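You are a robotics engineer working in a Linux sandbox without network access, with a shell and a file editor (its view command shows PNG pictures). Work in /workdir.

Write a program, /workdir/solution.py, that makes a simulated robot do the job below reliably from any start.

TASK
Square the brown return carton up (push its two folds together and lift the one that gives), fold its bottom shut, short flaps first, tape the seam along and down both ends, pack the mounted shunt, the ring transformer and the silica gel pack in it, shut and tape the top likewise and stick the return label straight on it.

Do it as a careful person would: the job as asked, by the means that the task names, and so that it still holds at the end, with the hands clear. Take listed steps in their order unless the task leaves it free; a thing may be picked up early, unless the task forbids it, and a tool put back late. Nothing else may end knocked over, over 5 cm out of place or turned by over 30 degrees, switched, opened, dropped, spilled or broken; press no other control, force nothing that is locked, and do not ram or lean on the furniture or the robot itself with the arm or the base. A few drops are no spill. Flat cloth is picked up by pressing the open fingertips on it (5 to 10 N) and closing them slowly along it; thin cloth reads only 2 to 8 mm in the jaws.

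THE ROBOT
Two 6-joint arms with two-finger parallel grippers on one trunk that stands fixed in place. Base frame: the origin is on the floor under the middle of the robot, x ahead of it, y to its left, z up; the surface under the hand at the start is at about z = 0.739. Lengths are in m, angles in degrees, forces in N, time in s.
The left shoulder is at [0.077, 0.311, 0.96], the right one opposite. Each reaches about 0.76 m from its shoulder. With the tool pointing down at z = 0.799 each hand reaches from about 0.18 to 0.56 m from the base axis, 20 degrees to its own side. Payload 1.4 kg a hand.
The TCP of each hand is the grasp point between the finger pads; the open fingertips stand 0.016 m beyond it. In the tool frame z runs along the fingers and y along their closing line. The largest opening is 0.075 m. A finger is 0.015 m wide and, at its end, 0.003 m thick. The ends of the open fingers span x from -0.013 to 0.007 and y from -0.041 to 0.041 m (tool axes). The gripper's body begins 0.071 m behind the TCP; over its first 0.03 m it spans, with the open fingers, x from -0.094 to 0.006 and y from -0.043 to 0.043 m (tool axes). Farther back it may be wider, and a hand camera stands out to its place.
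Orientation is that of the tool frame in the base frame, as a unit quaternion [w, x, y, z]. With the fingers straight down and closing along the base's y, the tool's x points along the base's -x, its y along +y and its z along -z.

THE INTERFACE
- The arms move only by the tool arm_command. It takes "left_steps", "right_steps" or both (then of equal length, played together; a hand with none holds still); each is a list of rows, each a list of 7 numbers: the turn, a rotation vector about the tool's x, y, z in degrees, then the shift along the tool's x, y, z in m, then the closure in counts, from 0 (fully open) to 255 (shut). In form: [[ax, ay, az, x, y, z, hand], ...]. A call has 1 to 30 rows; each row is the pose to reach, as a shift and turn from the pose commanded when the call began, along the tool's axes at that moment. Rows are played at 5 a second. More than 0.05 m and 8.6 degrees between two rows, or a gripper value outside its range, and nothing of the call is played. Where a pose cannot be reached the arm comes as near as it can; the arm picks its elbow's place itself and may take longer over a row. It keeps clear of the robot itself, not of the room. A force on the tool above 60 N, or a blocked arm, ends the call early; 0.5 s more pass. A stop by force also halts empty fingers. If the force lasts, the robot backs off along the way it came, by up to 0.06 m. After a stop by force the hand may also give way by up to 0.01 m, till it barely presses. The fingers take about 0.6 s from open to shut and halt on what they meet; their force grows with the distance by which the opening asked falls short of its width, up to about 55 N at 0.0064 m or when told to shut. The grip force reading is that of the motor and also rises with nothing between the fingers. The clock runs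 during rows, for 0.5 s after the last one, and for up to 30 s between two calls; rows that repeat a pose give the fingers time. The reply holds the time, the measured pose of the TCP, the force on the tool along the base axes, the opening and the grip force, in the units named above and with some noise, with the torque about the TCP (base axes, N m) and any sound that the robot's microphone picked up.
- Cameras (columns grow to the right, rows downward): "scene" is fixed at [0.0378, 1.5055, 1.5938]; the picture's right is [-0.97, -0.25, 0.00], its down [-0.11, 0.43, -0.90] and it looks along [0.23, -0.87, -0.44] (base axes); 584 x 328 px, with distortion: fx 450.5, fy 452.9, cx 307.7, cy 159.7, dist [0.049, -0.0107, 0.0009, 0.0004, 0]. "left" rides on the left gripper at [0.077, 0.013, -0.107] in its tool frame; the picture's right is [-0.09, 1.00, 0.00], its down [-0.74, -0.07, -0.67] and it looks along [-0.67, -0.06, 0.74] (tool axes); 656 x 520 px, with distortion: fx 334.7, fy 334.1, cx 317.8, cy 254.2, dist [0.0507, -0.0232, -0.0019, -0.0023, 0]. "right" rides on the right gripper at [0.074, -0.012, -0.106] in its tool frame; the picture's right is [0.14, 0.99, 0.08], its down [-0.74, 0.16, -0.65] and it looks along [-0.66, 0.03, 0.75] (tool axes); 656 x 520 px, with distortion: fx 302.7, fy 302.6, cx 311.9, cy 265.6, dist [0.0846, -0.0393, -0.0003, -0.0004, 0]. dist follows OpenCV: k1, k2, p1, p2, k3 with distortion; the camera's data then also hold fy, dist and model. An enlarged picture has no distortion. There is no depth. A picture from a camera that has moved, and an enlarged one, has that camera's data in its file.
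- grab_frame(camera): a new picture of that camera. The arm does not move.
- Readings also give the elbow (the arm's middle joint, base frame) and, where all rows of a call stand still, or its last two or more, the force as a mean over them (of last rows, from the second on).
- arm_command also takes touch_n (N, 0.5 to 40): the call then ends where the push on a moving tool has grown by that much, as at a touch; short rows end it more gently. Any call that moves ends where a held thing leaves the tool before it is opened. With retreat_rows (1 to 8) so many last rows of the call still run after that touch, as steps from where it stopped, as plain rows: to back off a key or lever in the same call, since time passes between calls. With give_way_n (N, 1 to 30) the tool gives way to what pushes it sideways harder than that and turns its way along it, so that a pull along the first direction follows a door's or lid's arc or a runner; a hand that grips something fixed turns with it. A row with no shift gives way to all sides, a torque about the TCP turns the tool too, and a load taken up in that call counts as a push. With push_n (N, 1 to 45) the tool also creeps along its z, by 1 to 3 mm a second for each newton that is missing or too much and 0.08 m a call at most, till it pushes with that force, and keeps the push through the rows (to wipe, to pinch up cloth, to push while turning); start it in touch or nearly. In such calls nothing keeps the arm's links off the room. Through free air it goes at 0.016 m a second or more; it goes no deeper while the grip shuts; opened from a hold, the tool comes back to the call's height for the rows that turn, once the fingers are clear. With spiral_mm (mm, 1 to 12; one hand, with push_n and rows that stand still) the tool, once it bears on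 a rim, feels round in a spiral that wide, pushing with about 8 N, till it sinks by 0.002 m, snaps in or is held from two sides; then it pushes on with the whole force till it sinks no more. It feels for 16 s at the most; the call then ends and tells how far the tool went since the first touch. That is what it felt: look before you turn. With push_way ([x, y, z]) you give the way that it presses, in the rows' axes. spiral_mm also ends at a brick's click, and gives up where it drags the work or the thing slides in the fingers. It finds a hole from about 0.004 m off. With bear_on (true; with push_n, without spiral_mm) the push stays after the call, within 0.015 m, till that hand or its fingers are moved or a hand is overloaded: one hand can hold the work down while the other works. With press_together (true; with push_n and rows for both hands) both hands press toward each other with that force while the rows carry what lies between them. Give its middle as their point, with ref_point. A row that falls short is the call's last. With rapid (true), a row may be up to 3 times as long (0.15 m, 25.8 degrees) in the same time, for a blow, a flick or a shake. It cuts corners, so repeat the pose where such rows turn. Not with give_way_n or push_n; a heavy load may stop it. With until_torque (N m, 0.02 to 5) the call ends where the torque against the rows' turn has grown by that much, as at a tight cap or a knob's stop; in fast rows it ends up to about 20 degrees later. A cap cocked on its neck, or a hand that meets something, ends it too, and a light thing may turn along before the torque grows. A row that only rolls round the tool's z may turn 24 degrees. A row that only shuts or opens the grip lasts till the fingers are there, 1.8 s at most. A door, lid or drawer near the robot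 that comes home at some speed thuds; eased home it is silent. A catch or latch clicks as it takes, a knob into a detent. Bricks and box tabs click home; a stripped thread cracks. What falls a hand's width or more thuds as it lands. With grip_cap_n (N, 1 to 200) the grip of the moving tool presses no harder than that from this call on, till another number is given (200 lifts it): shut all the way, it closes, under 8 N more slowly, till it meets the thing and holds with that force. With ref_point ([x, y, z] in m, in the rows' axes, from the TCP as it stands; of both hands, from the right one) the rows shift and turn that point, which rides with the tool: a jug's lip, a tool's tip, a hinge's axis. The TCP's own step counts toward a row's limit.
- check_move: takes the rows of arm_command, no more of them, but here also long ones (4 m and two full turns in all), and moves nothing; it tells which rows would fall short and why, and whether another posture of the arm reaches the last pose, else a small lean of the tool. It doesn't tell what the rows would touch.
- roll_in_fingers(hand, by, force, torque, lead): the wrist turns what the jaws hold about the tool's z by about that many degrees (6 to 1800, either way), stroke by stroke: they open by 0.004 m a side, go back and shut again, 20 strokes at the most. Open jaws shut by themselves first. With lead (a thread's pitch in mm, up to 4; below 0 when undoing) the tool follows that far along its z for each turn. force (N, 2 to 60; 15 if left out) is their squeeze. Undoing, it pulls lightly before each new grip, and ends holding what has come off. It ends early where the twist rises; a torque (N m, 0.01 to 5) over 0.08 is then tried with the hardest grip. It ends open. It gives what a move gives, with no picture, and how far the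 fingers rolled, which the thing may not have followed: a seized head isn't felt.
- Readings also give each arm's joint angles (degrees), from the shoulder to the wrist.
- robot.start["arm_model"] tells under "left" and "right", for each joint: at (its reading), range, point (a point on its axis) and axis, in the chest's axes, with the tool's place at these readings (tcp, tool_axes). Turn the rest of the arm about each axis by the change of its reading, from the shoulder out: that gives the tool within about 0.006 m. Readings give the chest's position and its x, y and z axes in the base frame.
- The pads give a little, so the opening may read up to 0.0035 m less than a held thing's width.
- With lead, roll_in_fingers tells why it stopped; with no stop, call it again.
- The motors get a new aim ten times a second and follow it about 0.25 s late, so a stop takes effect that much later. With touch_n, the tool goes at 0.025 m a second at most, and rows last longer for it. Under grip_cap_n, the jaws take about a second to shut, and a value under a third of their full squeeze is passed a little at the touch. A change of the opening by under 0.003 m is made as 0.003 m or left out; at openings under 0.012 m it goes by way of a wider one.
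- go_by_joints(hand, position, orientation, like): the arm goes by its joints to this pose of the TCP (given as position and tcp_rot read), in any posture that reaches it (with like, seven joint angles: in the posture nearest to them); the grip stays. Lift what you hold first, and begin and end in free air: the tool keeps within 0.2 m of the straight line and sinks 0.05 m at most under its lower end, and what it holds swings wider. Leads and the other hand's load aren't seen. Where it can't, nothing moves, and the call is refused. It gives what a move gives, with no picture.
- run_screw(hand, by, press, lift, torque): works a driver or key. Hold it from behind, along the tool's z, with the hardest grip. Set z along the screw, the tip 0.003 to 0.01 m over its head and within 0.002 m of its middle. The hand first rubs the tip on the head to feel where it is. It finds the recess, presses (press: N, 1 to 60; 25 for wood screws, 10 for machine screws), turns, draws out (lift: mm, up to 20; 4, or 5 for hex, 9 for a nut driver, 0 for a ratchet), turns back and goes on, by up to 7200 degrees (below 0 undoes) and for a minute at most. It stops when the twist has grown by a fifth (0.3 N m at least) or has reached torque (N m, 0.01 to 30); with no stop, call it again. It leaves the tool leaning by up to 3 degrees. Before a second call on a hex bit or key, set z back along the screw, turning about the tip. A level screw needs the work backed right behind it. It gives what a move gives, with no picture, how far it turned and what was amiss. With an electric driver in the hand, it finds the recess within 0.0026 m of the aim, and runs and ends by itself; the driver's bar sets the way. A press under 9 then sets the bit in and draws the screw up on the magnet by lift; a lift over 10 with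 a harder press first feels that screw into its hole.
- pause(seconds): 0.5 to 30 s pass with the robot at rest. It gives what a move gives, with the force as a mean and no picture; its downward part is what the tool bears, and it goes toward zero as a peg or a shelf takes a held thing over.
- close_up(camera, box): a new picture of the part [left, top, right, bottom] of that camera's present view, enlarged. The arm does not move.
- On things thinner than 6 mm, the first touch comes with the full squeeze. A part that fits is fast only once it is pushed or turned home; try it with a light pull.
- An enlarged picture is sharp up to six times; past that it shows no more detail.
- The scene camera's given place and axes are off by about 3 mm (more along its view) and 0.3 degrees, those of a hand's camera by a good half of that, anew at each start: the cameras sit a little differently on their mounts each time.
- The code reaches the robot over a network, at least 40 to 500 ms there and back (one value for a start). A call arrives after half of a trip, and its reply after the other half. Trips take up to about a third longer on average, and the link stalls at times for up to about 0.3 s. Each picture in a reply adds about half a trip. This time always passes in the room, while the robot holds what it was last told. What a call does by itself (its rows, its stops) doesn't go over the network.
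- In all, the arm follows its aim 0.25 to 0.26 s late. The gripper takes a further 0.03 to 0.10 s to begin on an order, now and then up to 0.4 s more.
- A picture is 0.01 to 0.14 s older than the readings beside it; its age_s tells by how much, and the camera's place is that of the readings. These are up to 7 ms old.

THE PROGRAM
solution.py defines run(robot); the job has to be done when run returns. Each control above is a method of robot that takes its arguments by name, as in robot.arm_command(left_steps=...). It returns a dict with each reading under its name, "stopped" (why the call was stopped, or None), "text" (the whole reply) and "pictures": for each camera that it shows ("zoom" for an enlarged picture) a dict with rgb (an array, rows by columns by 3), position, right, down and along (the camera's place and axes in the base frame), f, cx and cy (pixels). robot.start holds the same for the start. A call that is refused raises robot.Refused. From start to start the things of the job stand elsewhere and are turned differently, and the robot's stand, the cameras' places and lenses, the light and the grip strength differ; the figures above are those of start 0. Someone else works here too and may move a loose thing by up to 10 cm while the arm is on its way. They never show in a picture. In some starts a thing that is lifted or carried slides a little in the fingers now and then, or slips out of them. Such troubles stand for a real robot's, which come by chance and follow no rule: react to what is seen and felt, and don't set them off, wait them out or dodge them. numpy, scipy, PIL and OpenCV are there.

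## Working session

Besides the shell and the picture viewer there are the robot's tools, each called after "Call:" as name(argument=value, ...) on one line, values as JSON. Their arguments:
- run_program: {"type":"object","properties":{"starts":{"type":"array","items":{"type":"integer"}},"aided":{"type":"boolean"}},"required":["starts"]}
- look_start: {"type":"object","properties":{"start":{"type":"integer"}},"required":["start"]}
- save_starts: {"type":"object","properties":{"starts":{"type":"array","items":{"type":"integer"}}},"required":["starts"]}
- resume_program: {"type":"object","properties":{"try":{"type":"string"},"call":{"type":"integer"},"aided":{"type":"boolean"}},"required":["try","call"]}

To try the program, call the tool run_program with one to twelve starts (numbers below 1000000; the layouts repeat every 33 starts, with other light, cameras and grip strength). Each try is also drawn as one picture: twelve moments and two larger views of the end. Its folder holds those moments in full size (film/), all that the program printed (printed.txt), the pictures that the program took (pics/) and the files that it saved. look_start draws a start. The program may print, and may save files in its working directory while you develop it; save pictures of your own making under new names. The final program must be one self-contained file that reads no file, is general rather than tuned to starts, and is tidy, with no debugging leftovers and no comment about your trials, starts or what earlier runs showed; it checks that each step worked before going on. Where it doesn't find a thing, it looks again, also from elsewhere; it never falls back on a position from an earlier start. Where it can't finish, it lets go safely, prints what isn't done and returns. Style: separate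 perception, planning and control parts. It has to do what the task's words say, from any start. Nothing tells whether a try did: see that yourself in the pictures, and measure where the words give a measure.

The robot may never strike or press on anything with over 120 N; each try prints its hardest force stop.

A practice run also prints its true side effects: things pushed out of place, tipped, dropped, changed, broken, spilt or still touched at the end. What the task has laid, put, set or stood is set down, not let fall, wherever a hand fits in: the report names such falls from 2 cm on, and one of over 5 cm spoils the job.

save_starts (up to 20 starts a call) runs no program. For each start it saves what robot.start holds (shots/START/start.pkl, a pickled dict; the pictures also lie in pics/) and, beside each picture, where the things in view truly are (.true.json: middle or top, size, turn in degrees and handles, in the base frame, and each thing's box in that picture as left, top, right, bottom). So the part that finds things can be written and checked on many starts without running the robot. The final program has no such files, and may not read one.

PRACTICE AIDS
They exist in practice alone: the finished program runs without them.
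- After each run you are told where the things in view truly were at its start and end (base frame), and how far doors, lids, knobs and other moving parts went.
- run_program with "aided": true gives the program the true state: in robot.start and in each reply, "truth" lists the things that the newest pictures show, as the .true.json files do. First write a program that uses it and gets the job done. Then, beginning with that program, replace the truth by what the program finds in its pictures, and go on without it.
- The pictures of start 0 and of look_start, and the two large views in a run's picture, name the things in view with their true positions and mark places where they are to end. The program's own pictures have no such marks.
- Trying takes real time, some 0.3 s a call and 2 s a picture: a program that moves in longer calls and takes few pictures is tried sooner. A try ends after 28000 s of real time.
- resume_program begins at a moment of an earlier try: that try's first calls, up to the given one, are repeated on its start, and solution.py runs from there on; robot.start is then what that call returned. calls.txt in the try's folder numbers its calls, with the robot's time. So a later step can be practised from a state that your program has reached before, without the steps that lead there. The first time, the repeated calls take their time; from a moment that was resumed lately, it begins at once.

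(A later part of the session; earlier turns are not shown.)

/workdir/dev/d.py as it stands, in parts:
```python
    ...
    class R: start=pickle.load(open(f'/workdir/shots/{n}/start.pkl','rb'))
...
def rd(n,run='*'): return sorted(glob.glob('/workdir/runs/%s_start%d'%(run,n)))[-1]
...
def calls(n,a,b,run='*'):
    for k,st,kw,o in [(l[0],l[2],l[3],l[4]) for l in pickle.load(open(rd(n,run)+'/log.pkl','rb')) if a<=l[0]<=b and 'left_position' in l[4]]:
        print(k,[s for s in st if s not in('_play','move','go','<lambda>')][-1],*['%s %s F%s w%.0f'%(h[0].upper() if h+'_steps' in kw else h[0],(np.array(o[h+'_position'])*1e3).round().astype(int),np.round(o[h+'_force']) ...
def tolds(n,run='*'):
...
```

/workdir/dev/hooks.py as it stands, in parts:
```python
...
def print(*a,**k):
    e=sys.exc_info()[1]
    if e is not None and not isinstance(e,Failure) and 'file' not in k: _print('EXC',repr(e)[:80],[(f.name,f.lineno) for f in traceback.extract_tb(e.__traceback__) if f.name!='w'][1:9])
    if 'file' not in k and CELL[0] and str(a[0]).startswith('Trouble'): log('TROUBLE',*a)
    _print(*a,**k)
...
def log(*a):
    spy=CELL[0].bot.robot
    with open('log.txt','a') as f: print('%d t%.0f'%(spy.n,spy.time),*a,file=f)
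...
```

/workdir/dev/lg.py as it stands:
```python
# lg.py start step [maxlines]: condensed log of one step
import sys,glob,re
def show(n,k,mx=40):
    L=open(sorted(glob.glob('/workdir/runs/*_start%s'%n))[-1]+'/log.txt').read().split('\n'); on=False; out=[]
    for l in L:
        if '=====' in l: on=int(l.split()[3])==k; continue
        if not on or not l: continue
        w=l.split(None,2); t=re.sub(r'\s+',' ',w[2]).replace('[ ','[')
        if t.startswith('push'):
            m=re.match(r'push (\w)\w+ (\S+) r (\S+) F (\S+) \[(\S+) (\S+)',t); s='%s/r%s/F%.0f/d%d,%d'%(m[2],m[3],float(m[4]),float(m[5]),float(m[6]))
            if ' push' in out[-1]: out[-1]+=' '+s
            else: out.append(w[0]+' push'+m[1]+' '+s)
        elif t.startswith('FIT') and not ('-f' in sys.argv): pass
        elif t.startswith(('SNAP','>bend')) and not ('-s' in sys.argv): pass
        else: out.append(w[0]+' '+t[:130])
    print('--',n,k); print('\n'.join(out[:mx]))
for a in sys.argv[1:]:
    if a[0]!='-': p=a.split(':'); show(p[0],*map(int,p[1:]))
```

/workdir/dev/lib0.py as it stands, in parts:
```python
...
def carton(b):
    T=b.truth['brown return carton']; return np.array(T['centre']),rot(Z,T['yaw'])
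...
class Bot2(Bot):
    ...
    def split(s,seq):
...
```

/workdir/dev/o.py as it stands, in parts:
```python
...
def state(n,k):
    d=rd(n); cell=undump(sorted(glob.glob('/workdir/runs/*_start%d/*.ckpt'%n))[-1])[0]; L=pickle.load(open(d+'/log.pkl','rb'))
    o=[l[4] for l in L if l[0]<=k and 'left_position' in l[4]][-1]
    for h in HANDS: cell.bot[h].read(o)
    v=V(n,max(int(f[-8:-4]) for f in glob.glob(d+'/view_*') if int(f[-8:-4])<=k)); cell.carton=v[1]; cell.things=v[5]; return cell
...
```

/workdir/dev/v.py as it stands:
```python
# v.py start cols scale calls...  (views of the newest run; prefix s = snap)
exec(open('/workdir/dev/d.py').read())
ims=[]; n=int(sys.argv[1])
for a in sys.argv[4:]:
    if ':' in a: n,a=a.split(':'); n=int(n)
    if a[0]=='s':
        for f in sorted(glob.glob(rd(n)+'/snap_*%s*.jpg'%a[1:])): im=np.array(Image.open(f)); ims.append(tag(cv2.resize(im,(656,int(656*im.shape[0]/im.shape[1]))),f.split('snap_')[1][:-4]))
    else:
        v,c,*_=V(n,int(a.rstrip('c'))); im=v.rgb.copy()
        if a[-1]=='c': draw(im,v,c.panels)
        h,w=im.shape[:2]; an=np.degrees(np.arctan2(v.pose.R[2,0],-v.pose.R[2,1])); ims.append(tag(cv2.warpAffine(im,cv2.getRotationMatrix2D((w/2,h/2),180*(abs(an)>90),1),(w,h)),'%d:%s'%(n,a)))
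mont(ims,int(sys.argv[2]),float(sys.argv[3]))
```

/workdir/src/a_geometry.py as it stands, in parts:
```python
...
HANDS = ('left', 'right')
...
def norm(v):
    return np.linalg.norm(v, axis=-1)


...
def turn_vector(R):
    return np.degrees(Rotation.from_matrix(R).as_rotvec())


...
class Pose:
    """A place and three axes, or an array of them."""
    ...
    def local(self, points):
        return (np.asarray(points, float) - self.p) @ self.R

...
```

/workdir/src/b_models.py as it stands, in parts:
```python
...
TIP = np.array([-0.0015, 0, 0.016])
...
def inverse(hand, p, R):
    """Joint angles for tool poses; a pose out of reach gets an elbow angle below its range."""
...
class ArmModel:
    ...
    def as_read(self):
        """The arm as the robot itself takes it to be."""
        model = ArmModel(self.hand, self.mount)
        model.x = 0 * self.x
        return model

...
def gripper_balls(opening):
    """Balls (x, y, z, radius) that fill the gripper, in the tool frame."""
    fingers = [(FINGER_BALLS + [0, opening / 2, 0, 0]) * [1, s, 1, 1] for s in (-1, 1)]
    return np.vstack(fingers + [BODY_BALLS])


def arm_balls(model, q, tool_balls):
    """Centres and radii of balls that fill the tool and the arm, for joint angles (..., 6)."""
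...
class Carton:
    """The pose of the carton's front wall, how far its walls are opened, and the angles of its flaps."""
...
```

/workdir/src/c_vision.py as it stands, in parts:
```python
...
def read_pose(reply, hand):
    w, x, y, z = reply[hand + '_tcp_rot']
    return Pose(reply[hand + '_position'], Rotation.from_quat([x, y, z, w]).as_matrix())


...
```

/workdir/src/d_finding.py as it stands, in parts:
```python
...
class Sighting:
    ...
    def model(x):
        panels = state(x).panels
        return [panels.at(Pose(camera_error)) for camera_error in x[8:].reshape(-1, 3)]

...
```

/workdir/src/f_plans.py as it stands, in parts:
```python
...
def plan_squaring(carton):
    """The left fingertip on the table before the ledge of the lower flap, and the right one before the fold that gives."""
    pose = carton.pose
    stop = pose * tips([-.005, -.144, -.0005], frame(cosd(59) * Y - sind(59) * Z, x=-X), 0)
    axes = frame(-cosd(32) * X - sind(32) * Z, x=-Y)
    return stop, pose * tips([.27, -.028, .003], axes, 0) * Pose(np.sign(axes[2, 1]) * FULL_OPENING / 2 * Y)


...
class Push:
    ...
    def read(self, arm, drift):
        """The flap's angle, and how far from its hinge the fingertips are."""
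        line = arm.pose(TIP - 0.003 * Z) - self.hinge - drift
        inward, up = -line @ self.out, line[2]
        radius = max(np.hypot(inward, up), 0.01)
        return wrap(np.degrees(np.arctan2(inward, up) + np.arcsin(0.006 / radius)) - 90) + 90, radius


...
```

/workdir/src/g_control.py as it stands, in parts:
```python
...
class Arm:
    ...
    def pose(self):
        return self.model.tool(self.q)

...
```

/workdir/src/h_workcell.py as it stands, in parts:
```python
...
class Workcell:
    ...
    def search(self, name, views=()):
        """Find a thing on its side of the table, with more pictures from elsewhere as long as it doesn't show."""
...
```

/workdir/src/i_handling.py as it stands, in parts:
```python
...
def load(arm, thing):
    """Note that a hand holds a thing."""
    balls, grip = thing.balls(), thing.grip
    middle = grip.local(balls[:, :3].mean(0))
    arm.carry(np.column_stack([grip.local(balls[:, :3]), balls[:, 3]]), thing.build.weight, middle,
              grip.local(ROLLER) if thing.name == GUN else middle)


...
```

```bash
cd /workdir && python3 dev/lg.py 90:1:70 | grep "FLATPL\|CARTON\|slid\|PARK" | cut -c1-130; python3 - <<'E'
exec(open('/workdir/dev/d.py').read())
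s,l=plan_squaring(Carton(Pose())); b=gripper_balls(.075); c=l(b[:,:3]); m=c[:,2]-b[:,3]<.068; print((c[m]-b[m,3:]).min(0),(c[m]+b[m,3:]).max(0))
E
python3 dev/lg.py 72:1:80 72:2:16 -f -s| tail -26 | cut -c1-130; python3 dev/v.py 72 3 .55 157 164 170 172 175 193
```

```text
65 FLATPLACE [0.416 0.166] -84 [0.47 0.12] -85
65 PARK tape gun [0.316 -0.221] -69
90 slid [49.929 -47.335 0. ] [array([55.134, -44.639, 0. ]), array([50.826, -45.058, 0. ])]
94 CARTON [0.431 0.087 0.746] yaw -87 up None op 2 fl [0 0 0 0 0 0 0 0]
102 slid [43.414 -42.704 0. ] [array([41.644, -44.119, 0. ]), array([49.323, -43.57 , 0. ])]
106 CARTON [0.437 0.082 0.746] yaw -86 up None op 2 fl [0 0 0 0 0 0 0 0]
114 slid [36.117 -33.732 0. ] [array([38.08 , -35.166, 0. ]), array([41.895, -37.39 , 0. ])]
118 CARTON [0.443 0.076 0.746] yaw -86 up None op 3 fl [0 0 0 0 0 0 0 0]
125 slid [29.724 -27.069 0. ] [array([32.004, -29.315, 0. ]), array([35.199, -31.172, 0. ])]
129 CARTON [0.451 0.069 0.746] yaw -86 up None op 2 fl [0 0 0 0 0 0 0 0]
138 slid [23.742 -25.321 0. ] [array([22.499, -25.665, 0. ]), array([28.573, -25.18 , 0. ])]
142 CARTON [0.454 0.067 0.746] yaw -85 up None op 2 fl [0 0 0 0 0 0 0 0]
142 TROUBLE Trouble while trying to square the carton up: the flat carton does not slide into place.
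147 CARTON [0.453 0.067 0.746] yaw -85 up None op 2 fl [0 0 0 0 0 0 0 0]
147 FLATPLACE [0.446 0.142] -85 [0.47 0.12] -85
155 slid [20.594 -22.198 0. ] [array([23.426, -22.422, 0. ]), array([24.451, -22.334, 0. ])]
159 CARTON [0.454 0.065 0.746] yaw -85 up None op 2 fl [0 0 0 0 0 0 0 0]
169 slid [19.894 -17.93 0. ] [array([22.445, -20.031, 0. ]), array([23.335, -19.951, 0. ])]
173 CARTON [0.457 0.065 0.747] yaw -84 up None op 3 fl [0 0 0 0 0 0 0 0]
182 slid [17.001 -16.549 0. ] [array([20.846, -18.539, 0. ]), array([18.33 , -18.792, 0. ])]
186 CARTON [0.459 0.062 0.746] yaw -84 up None op 2 fl [0 0 0 0 0 0 0 0]
213 CARTON [0.458 0.136 0.818] yaw -85 up None op 88 fl [0 0 0 0 0 0 0 0]
[ 0.229 -0.037  0.   ] [0.362 0.067 0.072]
127 CARTON [0.474 -0.014 0.749] yaw -106 up None op 2 fl [0 0 0 0 0 0 0 0]
127 >open_walls
130 FIT [130] 0.95/135 ERR [-2 2 0] r [-0. 0. 0.2] op 0.2 fl [0 0 0 0 0 0 -1 -1]
133 FIT [133] 0.97/136 ERR [-3 -2 0] r [-0. 0. -0.1] op -0.3 fl [0 0 0 0 -1 0 -1 -1]
135 pin [-7.2 -148.6 -1.2]
141 pin [-2.4 -127.1 2.3]
157 FIT [155, 157] 0.87/308 ERR [2 1 0] r [-0. -0.1 -0. ] op -0.1 fl [0 0 0 -1 0 0 -1 0]
157 CARTON [0.511 0.074 0.821] yaw -101 up None op 87 fl [0 0 0 0 0 0 0 0]
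158 SNAP open_walls [0.509 0.073 0.821] yaw -101 up None op 87 fl [0 0 0 1 0 0 0 0]
-- 72 2
159 PLAN stand the carton up [16. 60. inf] ['left']
159 >lead_by_flaps
164 FIT [164] 0.12/277 ERR [30 -5 12] r [0.3 1.6 3.5] op 32.3 fl [-2 0 -3 -1 -6 1 0 0]
164 FAIL approach the carton has moved
164 FAIL pinch the carton has moved
164 FAIL lead_by_flaps the carton has moved
164 TROUBLE Trouble while trying to fold the short bottom flaps: the carton has moved.
164 >let_go
172 FIT [170, 172] 0.07/408 ERR [59 -33 12] r [0. -0. 2.1] op 30.8 fl [-1 0 -2 -1 0 0 -1 2]
172 FIT [170, 172] 0.34/396 ERR [7 24 9] r [0. -0. 0.7] op 18.9 fl [-1 0 -2 -1 0 -3 11 4]
172 FIT [170, 172] 0.88/390 ERR [0 3 -1] r [0. -0. 0.1] op -0.7 fl [-1 0 -2 -1 0 8 -1 0]
172 FIT [170, 172] 0.88/390 ERR [0 3 -1] r [0. -0. 0.1] op -0.7 fl [-1 0 -2 -1 0 8 -1 0]
172 FIT [170, 172] 0.29/306 ERR [4 15 3] r [0. -0. 2.2] op 61.0 fl [-1 0 -2 -1 0 -3 4 0]
172 FIT [170, 172] 0.15/284 ERR [22 -32 -1] r [0. -0. 50.1] op 66.6 fl [-1 0 -2 -1 0 0 2 0]
172 CARTON [0.454 0.119 0.809] yaw -115 up None op 57 fl [0 0 0 0 0 8 0 0]
172 PLAN stand the carton up [8. 24. inf] ['left']Traceback (most recent call last):
  File "/workdir/dev/v.py", line 9, in <module>
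    v,c,*_=V(n,int(a.rstrip('c'))); im=v.rgb.copy()
           ~^^^^^^^^^^^^^^^^^^^^^^
  File "<string>", line 25, in V
IndexError: list index out of range
```

View /workdir/dev/m.png

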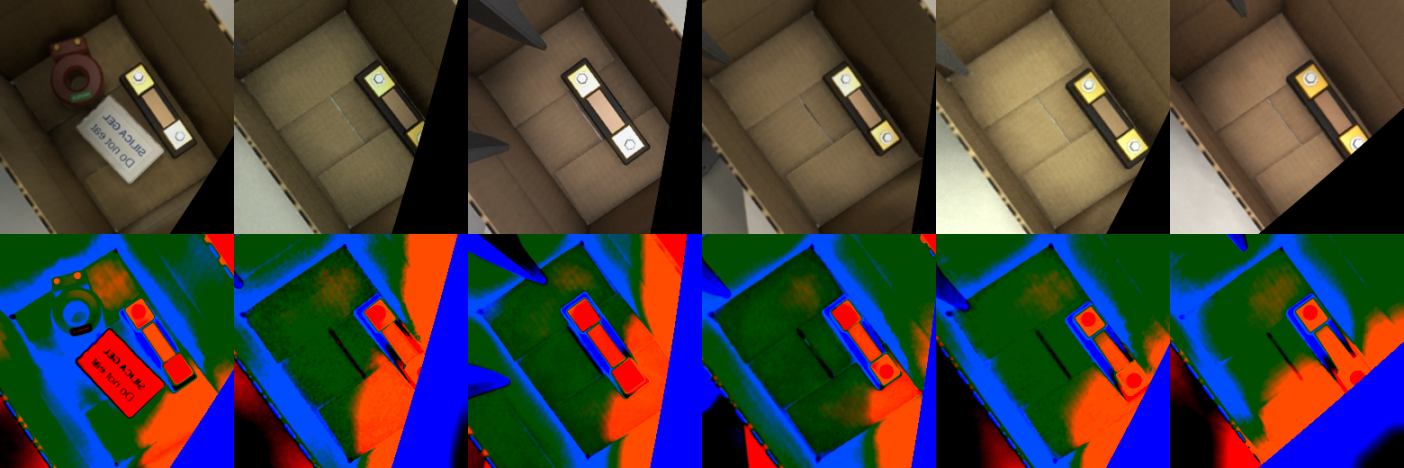

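```bash
cd /workdir && ls runs/068_start72/view* | tail -12 | sed 's/.*_//' | tr '\n' ' '; cat > /tmp/a.py <<'E'
exec(open('/workdir/dev/o.py').read().split("if __name__")[0])
for n,ks in ((90,range(87,90)),(90,range(100,103)),(74,range(111,113)),(69,range(89,92)),(67,range(70,72)),(92,range(66,76))):
  L={l[0]:l for l in pickle.load(open(rd(n)+'/log.pkl','rb'))}
  for k in ks:
    if 'slide' not in L[k][2]: continue
    c=state(n,k); print(n,k,*['%s z%s F%s'%((c.carton.pose.local(c.bot[h].pose(TIP))*1e3).round(),(c.bot[h].pose.R[2]).round(2),np.round(L[k][4][h+'_force'])) for h in HANDS])
calls(72,158,180)
E
python3 /tmp/a.py; python3 dev/v.py 72 3 .55 157 164 170
```

```text
0164.pkl 0170.pkl 0172.pkl 0176.pkl 0186.pkl 0188.pkl 0190.pkl 0192.pkl 0194.pkl 0196.pkl 0199.pkl 0201.pkl 90 87 [  6. -54.  13.] z[ 0.13  0.05 -0.99] F[-7.  2.  8.] [256. -45.   9.] z[ 0.01  0.07 -1.  ] F[-8. -1.  7.]
90 88 [ -1. -52.  12.] z[ 0.14  0.07 -0.99] F[-10.   1.   8.] [257. -42.  10.] z[ 0.01  0.06 -1.  ] F[-6.  0.  6.]
90 89 [ -4. -47.  13.] z[ 0.15  0.07 -0.99] F[-10.   1.   9.] [258. -47.   9.] z[ 0.02  0.06 -1.  ] F[-1.  1.  6.]
90 100 [-21. -67.  11.] z[ 0.13 -0.04 -0.99] F[-6.  5.  8.] [246. -49.  12.] z[ 0.    0.07 -1.  ] F[-5.  0.  8.]
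90 101 [-14. -58.  11.] z[ 0.13 -0.04 -0.99] F[-7.  5.  8.] [252. -43.  12.] z[ 0.01  0.07 -1.  ] F[-5.  0.  6.]
90 102 [-10. -50.  46.] z[ 0.01  0.01 -1.  ] F[ 1. -0. -3.] [251. -45.  44.] z[ 0.    0.01 -1.  ] F[-0. -0. -2.]
74 111 [ 60. 204.  10.] z[ 0.    0.02 -1.  ] F[-8.  3.  5.] [316.  15.  10.] z[ 0.  0. -1.] F[-5. -3.  5.]
74 112 [ 69. 215.  11.] z[-0.    0.01 -1.  ] F[-8.  3.  5.] [324.  24.   9.] z[ 0.  0. -1.] F[-6. -2.  7.]
69 89 [  99. -118.    8.] z[-0.02  0.02 -1.  ] F[-3.  4.  7.] [ 358. -108.   12.] z[ 0.01  0.04 -1.  ] F[4. 4. 4.]
69 90 [ 143. -127.    8.] z[-0.02  0.03 -1.  ] F[-5.  5.  6.] [ 403. -113.   12.] z[ 0.02  0.05 -1.  ] F[2. 3. 4.]
69 91 [ 148. -128.    9.] z[-0.02  0.02 -1.  ] F[-4.  4.  7.] [ 408. -116.   12.] z[ 0.01  0.05 -1.  ] F[4. 3. 4.]
67 71 [ -49. -139.    7.] z[-0.01  0.01 -1.  ] F[ 4. -2.  4.] [153. 106.  10.] z[ 0.01 -0.   -1.  ] F[-7. -4.  6.]
159 pause l [ 315  190 1040] F[-1 -1 -4] w0 r [ 411 -184 1040] F[ 0  0 -3] w74 
160 follow l [ 315  190 1040] F[-2 -2 -2] w0 R [ 274 -378 1033] F[3 0 1] w74 
161 grip L [ 316  191 1040] F[-1 -2 -2] w42 r [ 273 -379 1033] F[4 0 2] w74 
162 follow L [354  99 903] F[ 0 -1  3] w42 r [ 273 -379 1033] F[4 0 2] w74 
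163 follow L [354  99 904] F[0 0 3] w42 r [ 273 -379 1033] F[3 1 1] w74 
165 pause l [354  99 904] F[0 0 3] w42 r [ 273 -379 1033] F[3 0 3] w74 
166 let_go L [354  99 904] F[ 0 -1  2] w42 r [ 273 -379 1033] F[4 0 2] w74 
167 grip L [354  99 903] F[0 0 2] w67 r [ 273 -379 1033] F[ 3 -1  2] w74 
168 let_go L [312 126 907] F[ 3 -2 -3] w67 r [ 273 -379 1033] F[ 3 -1  3] w74 
169 follow L [ 397  290 1018] F[ 1 -1 -3] w67 r [ 273 -379 1033] F[3 0 2] w74 
171 follow l [ 397  290 1018] F[ 0 -1 -2] w67 R [ 417 -101 1073] F[-4 -3 -3] w74 
173 follow l [ 397  290 1018] F[ 0  0 -3] w67 R [ 273 -379 1033] F[2 0 0] w74 
174 grip L [ 397  290 1018] F[ 0 -1 -2] w42 r [ 273 -379 1033] F[1 0 0] w74 
175 follow L [293 150 871] F[-2  0  3] w42 r [ 273 -379 1033] F[2 0 1] w74 
177 pinch L [335 130 874] F[-4  1  2] w42 r [ 273 -379 1033] F[2 0 0] w74 
178 grip L [335 130 874] F[-3  0  1] w34 r [ 273 -379 1033] F[2 0 0] w74 
179 lead_by_flaps L [ 458  -37 1068] F[-6  2  4] w34 r [ 273 -379 1033] F[1 0 0] w74 
180 lead_by_flaps L [ 457  -37 1068] F[-5  0  2] w34 r [ 273 -379 1033] F[2 0 1] w74 
```

View /workdir/dev/m.png

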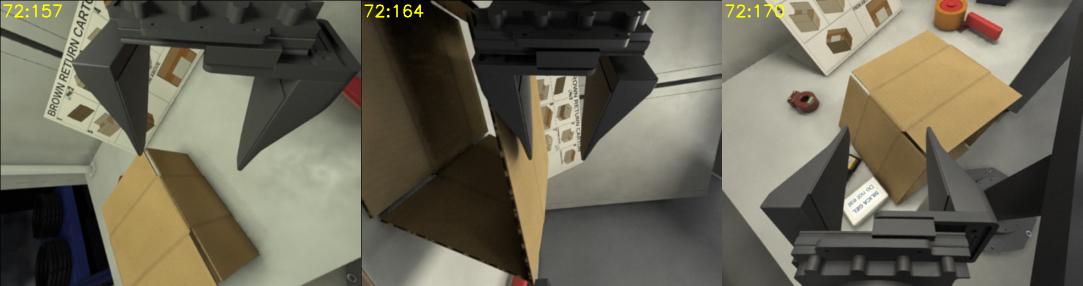

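```bash
cd /workdir && sed -n '/^def tolds/,$p' dev/d.py | cut -c1-220; for d in runs/067_start* runs/068_start*; do echo -n "${d#runs/}: "; sed -n '/===== 1 /,/>open_walls/p' $d/log.txt | grep "FLATPL\|CARTON" | head -3 | cut -d' ' -f4- | sed 's/ up None.*//' | tr -s ' ' | tr '\n' '|'; echo; done
```

```text
def tolds(n,run='*'):
    "call -> (told poses, reply)"
    T={}; out={}
    for k,f,st,kw,o in pickle.load(open(rd(n,run)+'/log.pkl','rb')):
        if f=='go_by_joints': w,x,y,z=kw['orientation']; T[kw['hand']]=Pose(kw['position'],Rotation.from_quat([x,y,z,w]).as_matrix())
        rows={h:Pose.row([T[h]*Pose(r[3:6],turn_matrix(r[:3])) for r in kw[h+'_steps']]) for h in T if h+'_steps' in kw}
        T.update({h:r[-1] for h,r in rows.items()}); out[k]=(dict(T),o,rows)
    return out
067_start34: [0.493 0.052] -121 [0.47 0.09] -105|[0.452 0.013 0.754] yaw -106|
067_start35: [0.441 0.041] -74 [0.47 0.03] -85|[ 0.473 -0.043 0.747] yaw -84|
067_start37: [0.447 0.094] -78 [0.47 0.09] -85|[0.465 0.018 0.751] yaw -78|[0.45 0.092] -78 [0.47 0.09] -85|
067_start38: [0.457 0.132] -68 [0.494 0.12 ] -85|[0.5 0.045 0.747] yaw -84|
067_start41: 
067_start42: [0.49 0.118] -81 [0.491 0.12 ] -95|[0.504 0.037 0.751] yaw -90|
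067_start44: [0.506 0.096] -158 [0.49 0.12] -105|[0.466 0.054 0.743] yaw -110|
067_start57: [0.416 0.165] -84 [0.47 0.12] -85|[0.481 0.039 0.746] yaw -87|
068_start67: [0.493 0.051] -121 [0.47 0.09] -105|[0.452 0.016 0.754] yaw -106|
068_start69: [0.495 0.266] -87 [0.47 0.06] -85|[ 0.48 -0.004 0.749] yaw -84|
068_start70: [0.446 0.093] -78 [0.47 0.09] -85|[0.471 0.011 0.752] yaw -85|
068_start71: [0.456 0.129] -68 [0.492 0.12 ] -85|[0.503 0.045 0.748] yaw -84|
068_start72: [0.531 0.042] -118 [0.49 0.06] -105|[ 0.477 -0.015 0.749] yaw -106|
068_start74: [0.335 0.229] -84 [0.47 0.12] -85|[0.475 0.047 0.748] yaw -85|
068_start75: [0.49 0.117] -81 [0.491 0.12 ] -95|[0.493 0.041 0.751] yaw -95|
068_start77: [0.506 0.097] -158 [0.49 0.12] -105|[0.466 0.055 0.743] yaw -108|
068_start87: [0.492 0.089] -118 [0.47 0.12] -90|[0.465 0.048 0.753] yaw -91|
068_start90: [0.416 0.166] -84 [0.47 0.12] -85|[0.431 0.087 0.746] yaw -87|[0.437 0.082 0.746] yaw -86|
068_start92: [0.463 0.17 ] -104 [0.47 0.12] -105|[0.453 0.057 0.734] yaw -105|
068_start94: [0.472 0.243] -82 [0.47 0.12] -85|[0.48 0.051 0.735] yaw -84|
```

```bash
cd /workdir && python3 dev/lg.py 75:8:22 87:7:16 90:7:14 92:7:14 94:9:22| cut -c1-200; cat > dev/short.py <<'E'
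exec(open('/workdir/dev/d.py').read())
for n in map(int,sys.argv[1:]):
    for k,f,st,kw,o in pickle.load(open(rd(n)+'/log.pkl','rb')):
        m=re.search(r'.*out of reach.*',o.get('text',''))
        if m or o.get('stopped'): print(n,k,st[-5:-1],m[0][:260] if m else o['stopped'][:100],*[inverse(h,read_pose(o,h).p,read_pose(o,h).R).round() for h in HANDS])
E
python3 dev/short.py 75 87 94 71 74 90 92
```

```text
-- 75 8
475 PARK silica gel pack [0.508 0.349] -52
475 >pick silica gel pack
478 GLANCE silica gel pack [478] [0.716 0.327] 49 m 1.00 v 1.00 s 1.09 ERR [8. 9.] 0.3
483 GRIP left 0.0547
484 >put silica gel pack
485 >set_down silica gel pack
489 >pick silica gel pack
491 GLANCE silica gel pack [491] [0.5 0.356] -52 m 1.00 v 1.00 s 1.06 ERR [-3. 1.] -0.6
496 GRIP left 0.0547
497 PACK [-20. -3.054 2.867] z [0.087 0.104 -0.991] tilt 6 beside 5 gaps [47. 27. 17. 15. 11. 5. 4.] m 4
498 NOTE left hand out of reach, approached as far as the arm can row 22 (row 22: joint 4 at its end (1 is at the shoulder); short by 
498 TROUBLE Trouble while trying to pack the silica gel pack: the left arm fell short.
498 >let_go
500 NOTE left hand out of reach, approached as far as the arm can row 1 (row 1: joint 4 at its end (1 is at the shoulder); short by 0.
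500 FAIL let_go the left arm fell short
500 TROUBLE Trouble while trying to pack the silica gel pack: the left arm fell short.
500 >let_go
502 FAIL go a pose is out of the left arm's reach
502 FAIL let_go a pose is out of the left arm's reach
502 TROUBLE Trouble while trying to pack the silica gel pack: a pose is out of the left arm's reach.
502 >let_go
504 FAIL go a pose is out of the left arm's reach
-- 87 7
483 >pick ring transformer
487 GLANCE ring transformer [487] [0.38 0.317] 10 m 0.87 v 1.00 s 1.02 ERR [-1. 1.] 0.0
489 FIND ring transformer [489] [0.38 0.318] 9 m 0.88 v 1.00 s 1.03 ERR [-1. 2.] -0.6
489 >pick ring transformer
491 GLANCE ring transformer [491] [0.38 0.316] 9 m 0.88 v 1.00 s 1.03 ERR [-1. 0.] -1.3
496 GRIP left 0.0577
497 PACK [75. -6.767 3.035] z [0.5 0.091 -0.861] tilt 6 beside -2 gaps [46. 18. 12. 12. 6. -0. -0.] m 4
498 NOTE left hand out of reach, approached as far as the arm can row 18 (row 18: joint 4 at its end (1 is at the shoulder); short by 
498 TROUBLE Trouble while trying to pack the ring transformer: the left arm fell short.
498 >let_go
500 NOTE left hand out of reach, approached as far as the arm can row 1 (row 1: joint 4 at its end (1 is at the shoulder); short by 0.
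500 FAIL let_go the left arm fell short
500 TROUBLE Trouble while trying to pack the ring transformer: the left arm fell short.
500 >let_go
502 FAIL go a pose is out of the left arm's reach
502 FAIL let_go a pose is out of the left arm's reach
-- 90 7
559 >pick ring transformer
562 GLANCE ring transformer [562] [0.533 0.488] -178 m 0.83 v 1.00 s 0.99 ERR [-2. 6.] -1.4
567 GRIP left 0.0536
568 PACK [70. -2.81 2.883] z [0.5 0.091 -0.861] tilt 6 beside 15 gaps [61. 20. 14. 14. 7. 5. 5.] m 5
572 NOTE the left forearm leant on something, up to 6 N 
572 >set_down ring transformer
573 NOTE the left forearm leant on something, up to 10 N 
574 NOTE the left forearm leant on something, up to 11 N 
574 STOP stopped in row 2 (left hand): the arm was blocked (forearm on something outside); the commanded pose is now the measured one
574 FAIL go a move was stopped: stopped in row 2 (left hand): the arm was blocked (forearm on something outside); the commanded pose i
574 FAIL set_down a move was stopped: stopped in row 2 (left hand): the arm was blocked (forearm on something outside); the commanded 
574 TROUBLE Trouble while trying to pack the ring transformer: a move was stopped: stopped in row 2 (left hand): the arm was blocked (
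574 >let_go
577 PARK ring transformer [0.543 0.481] 36
-- 92 7
487 >pick ring transformer
492 GLANCE ring transformer [492] [0.456 0.36 ] 178 m 0.78 v 1.00 s 0.98 ERR [0. 4.] 2.0
497 GRIP left 0.0536
498 PACK [70. -2.808 4.425] z [0.5 0.091 -0.861] tilt 6 beside 11 gaps [58. 19. 14. 14. 4. 3. 5.] m 4
501 NOTE the left forearm leant on something, up to 6 N 
501 >set_down ring transformer
502 NOTE the left forearm leant on something, up to 9 N 
503 NOTE the left forearm leant on something, up to 11 N 
503 STOP stopped in row 2 (left hand): the arm was blocked (forearm on something outside); the commanded pose is now the measured one
503 FAIL go a move was stopped: stopped in row 2 (left hand): the arm was blocked (forearm on something outside); the commanded pose i
503 FAIL set_down a move was stopped: stopped in row 2 (left hand): the arm was blocked (forearm on something outside); the commanded 
503 TROUBLE Trouble while trying to pack the ring transformer: a move was stopped: stopped in row 2 (left hand): the arm was blocked (
503 >let_go
506 PARK ring transformer [0.454 0.373] -30
-- 94 9
620 PAIR plan_turn [8. 111. 44.] [27. 83. 20.] gap 28
620 >lead_by_flaps
625 GRIP left 0.0025
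627 NOTE right hand out of reach, approached as far as the arm can row 17 (row 17: the arm would meet the other arm; short by 0.006 m 
627 FAIL approach the right arm fell short
627 FAIL pinch the right arm fell short
627 FAIL lead_by_flaps the right arm fell short
627 TROUBLE Trouble while trying to fold the short top flaps: the right arm fell short.
627 >let_go
638 CARTON [0.431 0.028 0.793] yaw -129 up 1 op 88 fl [88 90 84 89 0 0 0 0]
638 PAIR plan_turn [7. 111. 44.] [27. 83. 20.] gap 28
638 >lead_by_flaps
643 GRIP left 0.0025
645 NOTE right hand out of reach, approached as far as the arm can row 19 (row 19: the arm would meet the other arm; short by 0.005 m 
645 FAIL approach the right arm fell short
645 FAIL pinch the right arm fell short
645 FAIL lead_by_flaps the right arm fell short
645 TROUBLE Trouble while trying to fold the short top flaps: the right arm fell short.
645 >let_go
656 CARTON [0.432 0.027 0.793] yaw -129 up 1 op 88 fl [88 90 84 89 0 0 0 0]
656 PAIR plan_turn [7. 111. 44.] [27. 84. 20.] gap 28
656 >lead_by_flaps
75 467 ['_run_code', '<module>', 'pack', 'set_down'] left hand out of reach, approached as far as the arm can: row 1 (row 1: the arm can't take that pose from this posture; short by 0.0 m and 3.0 degrees) [28. 50. 91. 33. 63. 82.] [-17.  -3.  95.  84.  90. -17.]
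75 498 ['pack', 'travel', 'take_posture', 'follow'] left hand out of reach, approached as far as the arm can: row 22 (row 22: joint 4 at its end (1 is at the shoulder); short by 0.004 m and 2.0 degrees) [32. 37. 50. 87. 89. 84.] [ 22.   4.  69.  79.  70. -53.]
75 500 ['_run_code', '<module>', 'let_go', 'move'] left hand out of reach, approached as far as the arm can: row 1 (row 1: joint 4 at its end (1 is at the shoulder); short by 0.011 m and 2.0 degrees) [32. 37. 49. 88. 90. 84.] [ 22.   4.  69.  79.  70. -53.]
87 474 ['_run_code', '<module>', 'pack', 'set_down'] left hand out of reach, approached as far as the arm can: row 1 (row 1: the arm can't take that pose from this posture; short by 0.0 m and 3.0 degrees) [ 43.  46.  89.  30.  98. -84.] [ 15.  -3.  85.  67.  55. -38.]
87 498 ['pack', 'travel', 'take_posture', 'follow'] left hand out of reach, approached as far as the arm can: row 18 (row 18: joint 4 at its end (1 is at the shoulder); short by 0.007 m and 2.0 degrees) [26. 40. 56. 87. 58. 79.] [-17.  -3.  95.  84.  90. -17.]
87 500 ['_run_code', '<module>', 'let_go', 'move'] left hand out of reach, approached as far as the arm can: row 1 (row 1: joint 4 at its end (1 is at the shoulder); short by 0.012 m and 1.0 degrees) [25. 40. 55. 87. 58. 78.] [-17.  -3.  95.  84.  90. -17.]
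94 627 ['approach', 'travel', 'take_posture', 'follow'] right hand out of reach, approached as far as the arm can: row 17 (row 17: the arm would meet the other arm; short by 0.006 m and 1.0 degrees) [ 38.  27.  87.  71.  81. -93.] [ 27.  13. 115.  -5.  69. -13.]
94 645 ['approach', 'travel', 'take_posture', 'follow'] right hand out of reach, approached as far as the arm can: row 19 (row 19: the arm would meet the other arm; short by 0.005 m and 1.0 degrees) [ 38.  27.  87.  71.  81. -94.] [ 27.  13. 115.  -6.  69. -13.]
71 595 ['pack', 'travel', 'take_posture', 'follow'] stopped in row 11 (left hand): the held thing left the tool; the commanded pose is now the measured  [ 18.  40.  65.  45. 106. -74.] [ 18.  -8.  87.  62.  60. -17.]
71 670 ['lead_by_flaps', 'pinch', 'go', 'move'] right hand out of reach, approached as far as the arm can: row 1 (row 1: the arm would meet the other arm; short by 0.007 m and 1.0 degrees) [ 37.  30.  78.  70.  78. -91.] [ 25.  15. 108.  -5.  68. -14.]
71 1079 ['<module>', 'put_gun_back', 'put', 'set_down'] right hand out of reach, approached as far as the arm can: row 1 (row 1: the arm can't take that pose from this posture; short by 0.0 m and 3.0 degrees) [-10.  19.  94.  69.  34.  72.] [  6.  64.  54.  28. 101.  15.]
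74 483 ['tape_seam', 'hold_shut', 'go', 'move'] left hand out of reach, approached as far as the arm can: row 1 (row 1: the arm would meet the other arm; short by 0.009 m and 1.0 degrees) [47. 28. 74. 44. 98. 14.] [ 24.  14. 123.  50. 100. -78.]
74 642 ['_run_code', '<module>', 'pack', 'set_down'] left hand out of reach, approached as far as the arm can: row 1 (row 1: the arm can't take that pose from this posture; short by 0.0 m and 6.0 degrees) [ 47.  46.  91.  21. 107. -80.] [ 30. -10.  83.  79.  81. -19.]
90 574 ['pack', 'set_down', 'go', 'move'] stopped in row 2 (left hand): the arm was blocked (forearm on something outside); the commanded pose [29. 49. 85. 32. 59. 80.] [-17.  -3.  95.  84.  90. -17.]
90 601 ['pack', 'set_down', 'go', 'move'] stopped in row 2 (left hand): the arm was blocked (forearm on something outside); the commanded pose [29. 49. 85. 33. 58. 81.] [ 4. 15. 69. 81. 51. 22.]
90 628 ['pack', 'set_down', 'go', 'move'] stopped in row 2 (left hand): the arm was blocked (forearm on something outside); the commanded pose [29. 49. 84. 33. 59. 80.] [-8. 11. 84. 77. 40. 16.]
90 655 ['pack', 'set_down', 'go', 'move'] stopped in row 2 (left hand): the arm was blocked (forearm on something outside); the commanded pose [29. 49. 84. 33. 59. 80.] [-12.  20.  82.  82.  35.   8.]
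90 682 ['pack', 'set_down', 'go', 'move'] stopped in row 2 (left hand): the arm was blocked (forearm on something outside); the commanded pose [29. 49. 84. 33. 58. 80.] [-3. 26. 77. 75. 37. 18.]
92 503 ['pack', 'set_down', 'go', 'move'] stopped in row 2 (left hand): the arm was blocked (forearm on something outside); the commanded pose [29. 52. 81. 35. 62. 84.] [-17.  -3.  96.  83.  90. -17.]
```

```bash
cd /workdir && grep -n "JOINT_LOW\b.*=\|JOINT_HIGH.*=\|^FOREARM\|^BODY_BALLS\|^FINGER_BALLS" -A2 src/a_geometry.py src/b_models.py | head -30; sed -n '/^def joint_margin/,/^$/p' src/*.py; cat > /tmp/a.py <<'E'
exec(open('/workdir/dev/o.py').read().split("if __name__")[0])
T=tolds(75)
for k in (465,466,467,468,469):
    t,o,_=T[k]; P=read_pose(o,'left'); print(k,(t['left'].p-P.p)*1e3,turn_vector(P.R.T@t['left'].R),inverse('left',t['left'].p,t['left'].R).round(1),o['left_joint angles'])
print([l for l in T[467][1]['text'].split('\n') if not l.startswith(('left_','right_','chest'))])
for k in (497,498,500):
    t,o,r=T[k]; P=read_pose(o,'left'); print(k,(t['left'].p-P.p)*1e3,turn_vector(P.R.T@t['left'].R),inverse('left',t['left'].p,t['left'].R).round(1),o['left_joint angles'],len(r['left'].p))
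for n,k,h,row in ((94,627,'right',17),(94,645,'right',19),(71,670,'right',1),(74,483,'left',1)):
    t,o,r=tolds(n)[k]; c=state(n,k); t[h]=r[h][row-1]
    B={g:arm_balls(c.bot[g].model.as_read(),inverse(g,t[g].p,t[g].R),gripper_balls(c.bot[g].opening)) for g in HANDS}
    D=norm(B['left'][0][:,None]-B['right'][0])-B['left'][1][:,None]-B['right'][1]; 
    print(n,k,len(r[h].p),[(tuple(map(int,np.unravel_index(i,D.shape))),round(1e3*D.flat[i])) for i in np.argsort(D,None)[:4]], 'link',round(1e3*D[47:].min()),round(1e3*D[:,47:].min()),round(1e3*D[47:,47:].min()))
E
python3 /tmp/a.py; python3 dev/o.py 90 573 94:627
```

```text
src/b_models.py:3:JOINT_LOW = np.array([-148, -88, 16, -88, 2, -118.0])
src/b_models.py:4:JOINT_HIGH = np.array([173, 118, 175, 88, 178, 118.0])
src/b_models.py-5-JOINT_STIFFNESS = np.array([80, 80, 80, 10, 10, 10.0])
src/b_models.py-6-UPPER_ARM, FOREARM, WRIST_LINK = 0.264, np.array([0.245, 0, 0.06]), 0.074
--
src/b_models.py:107:FINGER_BALLS = np.array([[.002, .0015, .013, .003], [-.005, .0015, .013, .003], [.001, .003, .002, .005],
src/b_models.py-108-                         [-.015, .003, .002, .005], [-.001, .005, -.014, .007], [-.018, .005, -.014, .007],
src/b_models.py-109-                         [-.031, .004, -.016, .006], [-.004, .009, -.035, .011], [-.025, .009, -.035, .011],
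--
src/b_models.py:112:BODY_BALLS = np.array([[x, y, -.079, .014] for x in (-.007, -.032, -.057, -.082) for y in (-.032, 0, .032)]
src/b_models.py-113-                      + [[-.044, 0, -z, .033] for z in (.11, .14, .17)]
src/b_models.py-114-                      + [[0, 0, -.135, .011], [.025, 0, -.13, .011], [.05, 0, -.125, .013], [.085, 0, -.12, .026]])
def joint_margin(q):
    """Degrees left to the nearest end of a joint's useful range."""
    return np.minimum(q - JOINT_LOW - [0, 0, 12, 0, 6, 0], JOINT_HIGH - [0, 0, 10, 0, 6, 0] - q).min(-1)

465 [-4.644 -9.575  3.036] [ 0.672  3.343 -0.045] [29.  49.6 90.9 32.2 59.3 82.9] [28.6, 49.0, 0.0, 90.8, 33.2, 62.6, 82.2]
466 [  2.877 -10.687   5.134] [1.658 2.381 0.56 ] [28.9 50.4 89.7 31.9 60.2 82.7] [28.6, 49.8, 0.0, 90.8, 33.0, 62.7, 82.2]
467 [  2.477 -11.287   5.434] [1.568 2.485 0.685] [28.9 50.4 89.7 31.9 60.2 82.7] [28.5, 49.8, 0.0, 90.8, 33.1, 62.8, 82.2]
468 [-0.483  7.849 -7.978] [ 0.388  2.381 -0.349] [25.8 39.9 56.5 78.5 60.5 78.9] [27.4, 41.6, 0.0, 50.6, 81.9, 63.0, 80.3]
469 [ -2.055  13.529 -10.061] [1.961 3.338 0.233] [-23.7   3.2 109.9  80.6  33.3  47.2] [-19.9, 0.3, 0.0, 107.9, 79.3, 36.5, 54.8]
['time: 1016.0', "left hand out of reach, approached as far as the arm can: row 1 (row 1: the arm can't take that pose from this posture; short by 0.0 m and 3.0 degrees)", "left joints allow a turn about the tool's z of: [210.0, -30.0]"]
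497 [ 6.402  1.865 -3.913] [ 0.156 -3.367 -0.091] [ -3.1  48.9  65.3  67.6  96.3 -55.5] [-2.0, 49.2, 0.0, 64.7, 69.9, 99.1, -54.3] 9
498 [-7.59   3.456 -6.193] [-0.671  3.349 -2.911] [30.5 34.3 56.4 84.3 86.  85.3] [31.6, 37.1, 0.0, 49.9, 87.0, 89.3, 83.6] 24
500 [3.085 1.719 7.754] [ 1.528  0.379 -1.991] [31.6 35.7 49.8 86.8 89.  85.1] [32.2, 37.1, 0.0, 49.2, 87.6, 89.5, 83.8] 2
94 627 19 [((47, 27), 13), ((47, 39), 18), ((47, 26), 23), ((47, 36), 31)] link 13 77 77
94 645 20 [((47, 27), 13), ((47, 39), 19), ((47, 26), 25), ((47, 36), 32)] link 13 77 77
71 670 6 [((47, 27), 19), ((47, 39), 22), ((47, 26), 32), ((47, 36), 37)] link 19 77 77
74 483 7 [((12, 47), 14), ((13, 47), 20), ((11, 47), 21), ((9, 47), 28)] link 56 14 56
573 left tip [ 65.  34. -55.] z [ 0.48  0.24 -0.84] x [ 0.88 -0.14  0.46] q [28. 49. 85. 33. 58. 80.]
573 right tip [425. 117. 162.] z [-0.01  0.07 -1.  ] x [ 0.58 -0.81 -0.06] q [-17.  -3.  95.  84.  91. -17.]
627 left tip [  7. -76.  41.] z [ 0.17 -0.   -0.98] x [-0.98 -0.   -0.17] q [ 38.  27.  87.  71.  81. -93.]
627 right tip [14. 81. 97.] z [-0.86  0.01 -0.5 ] x [ 0.5  -0.   -0.86] q [ 27.  13. 115.  -5.  69. -13.]
```

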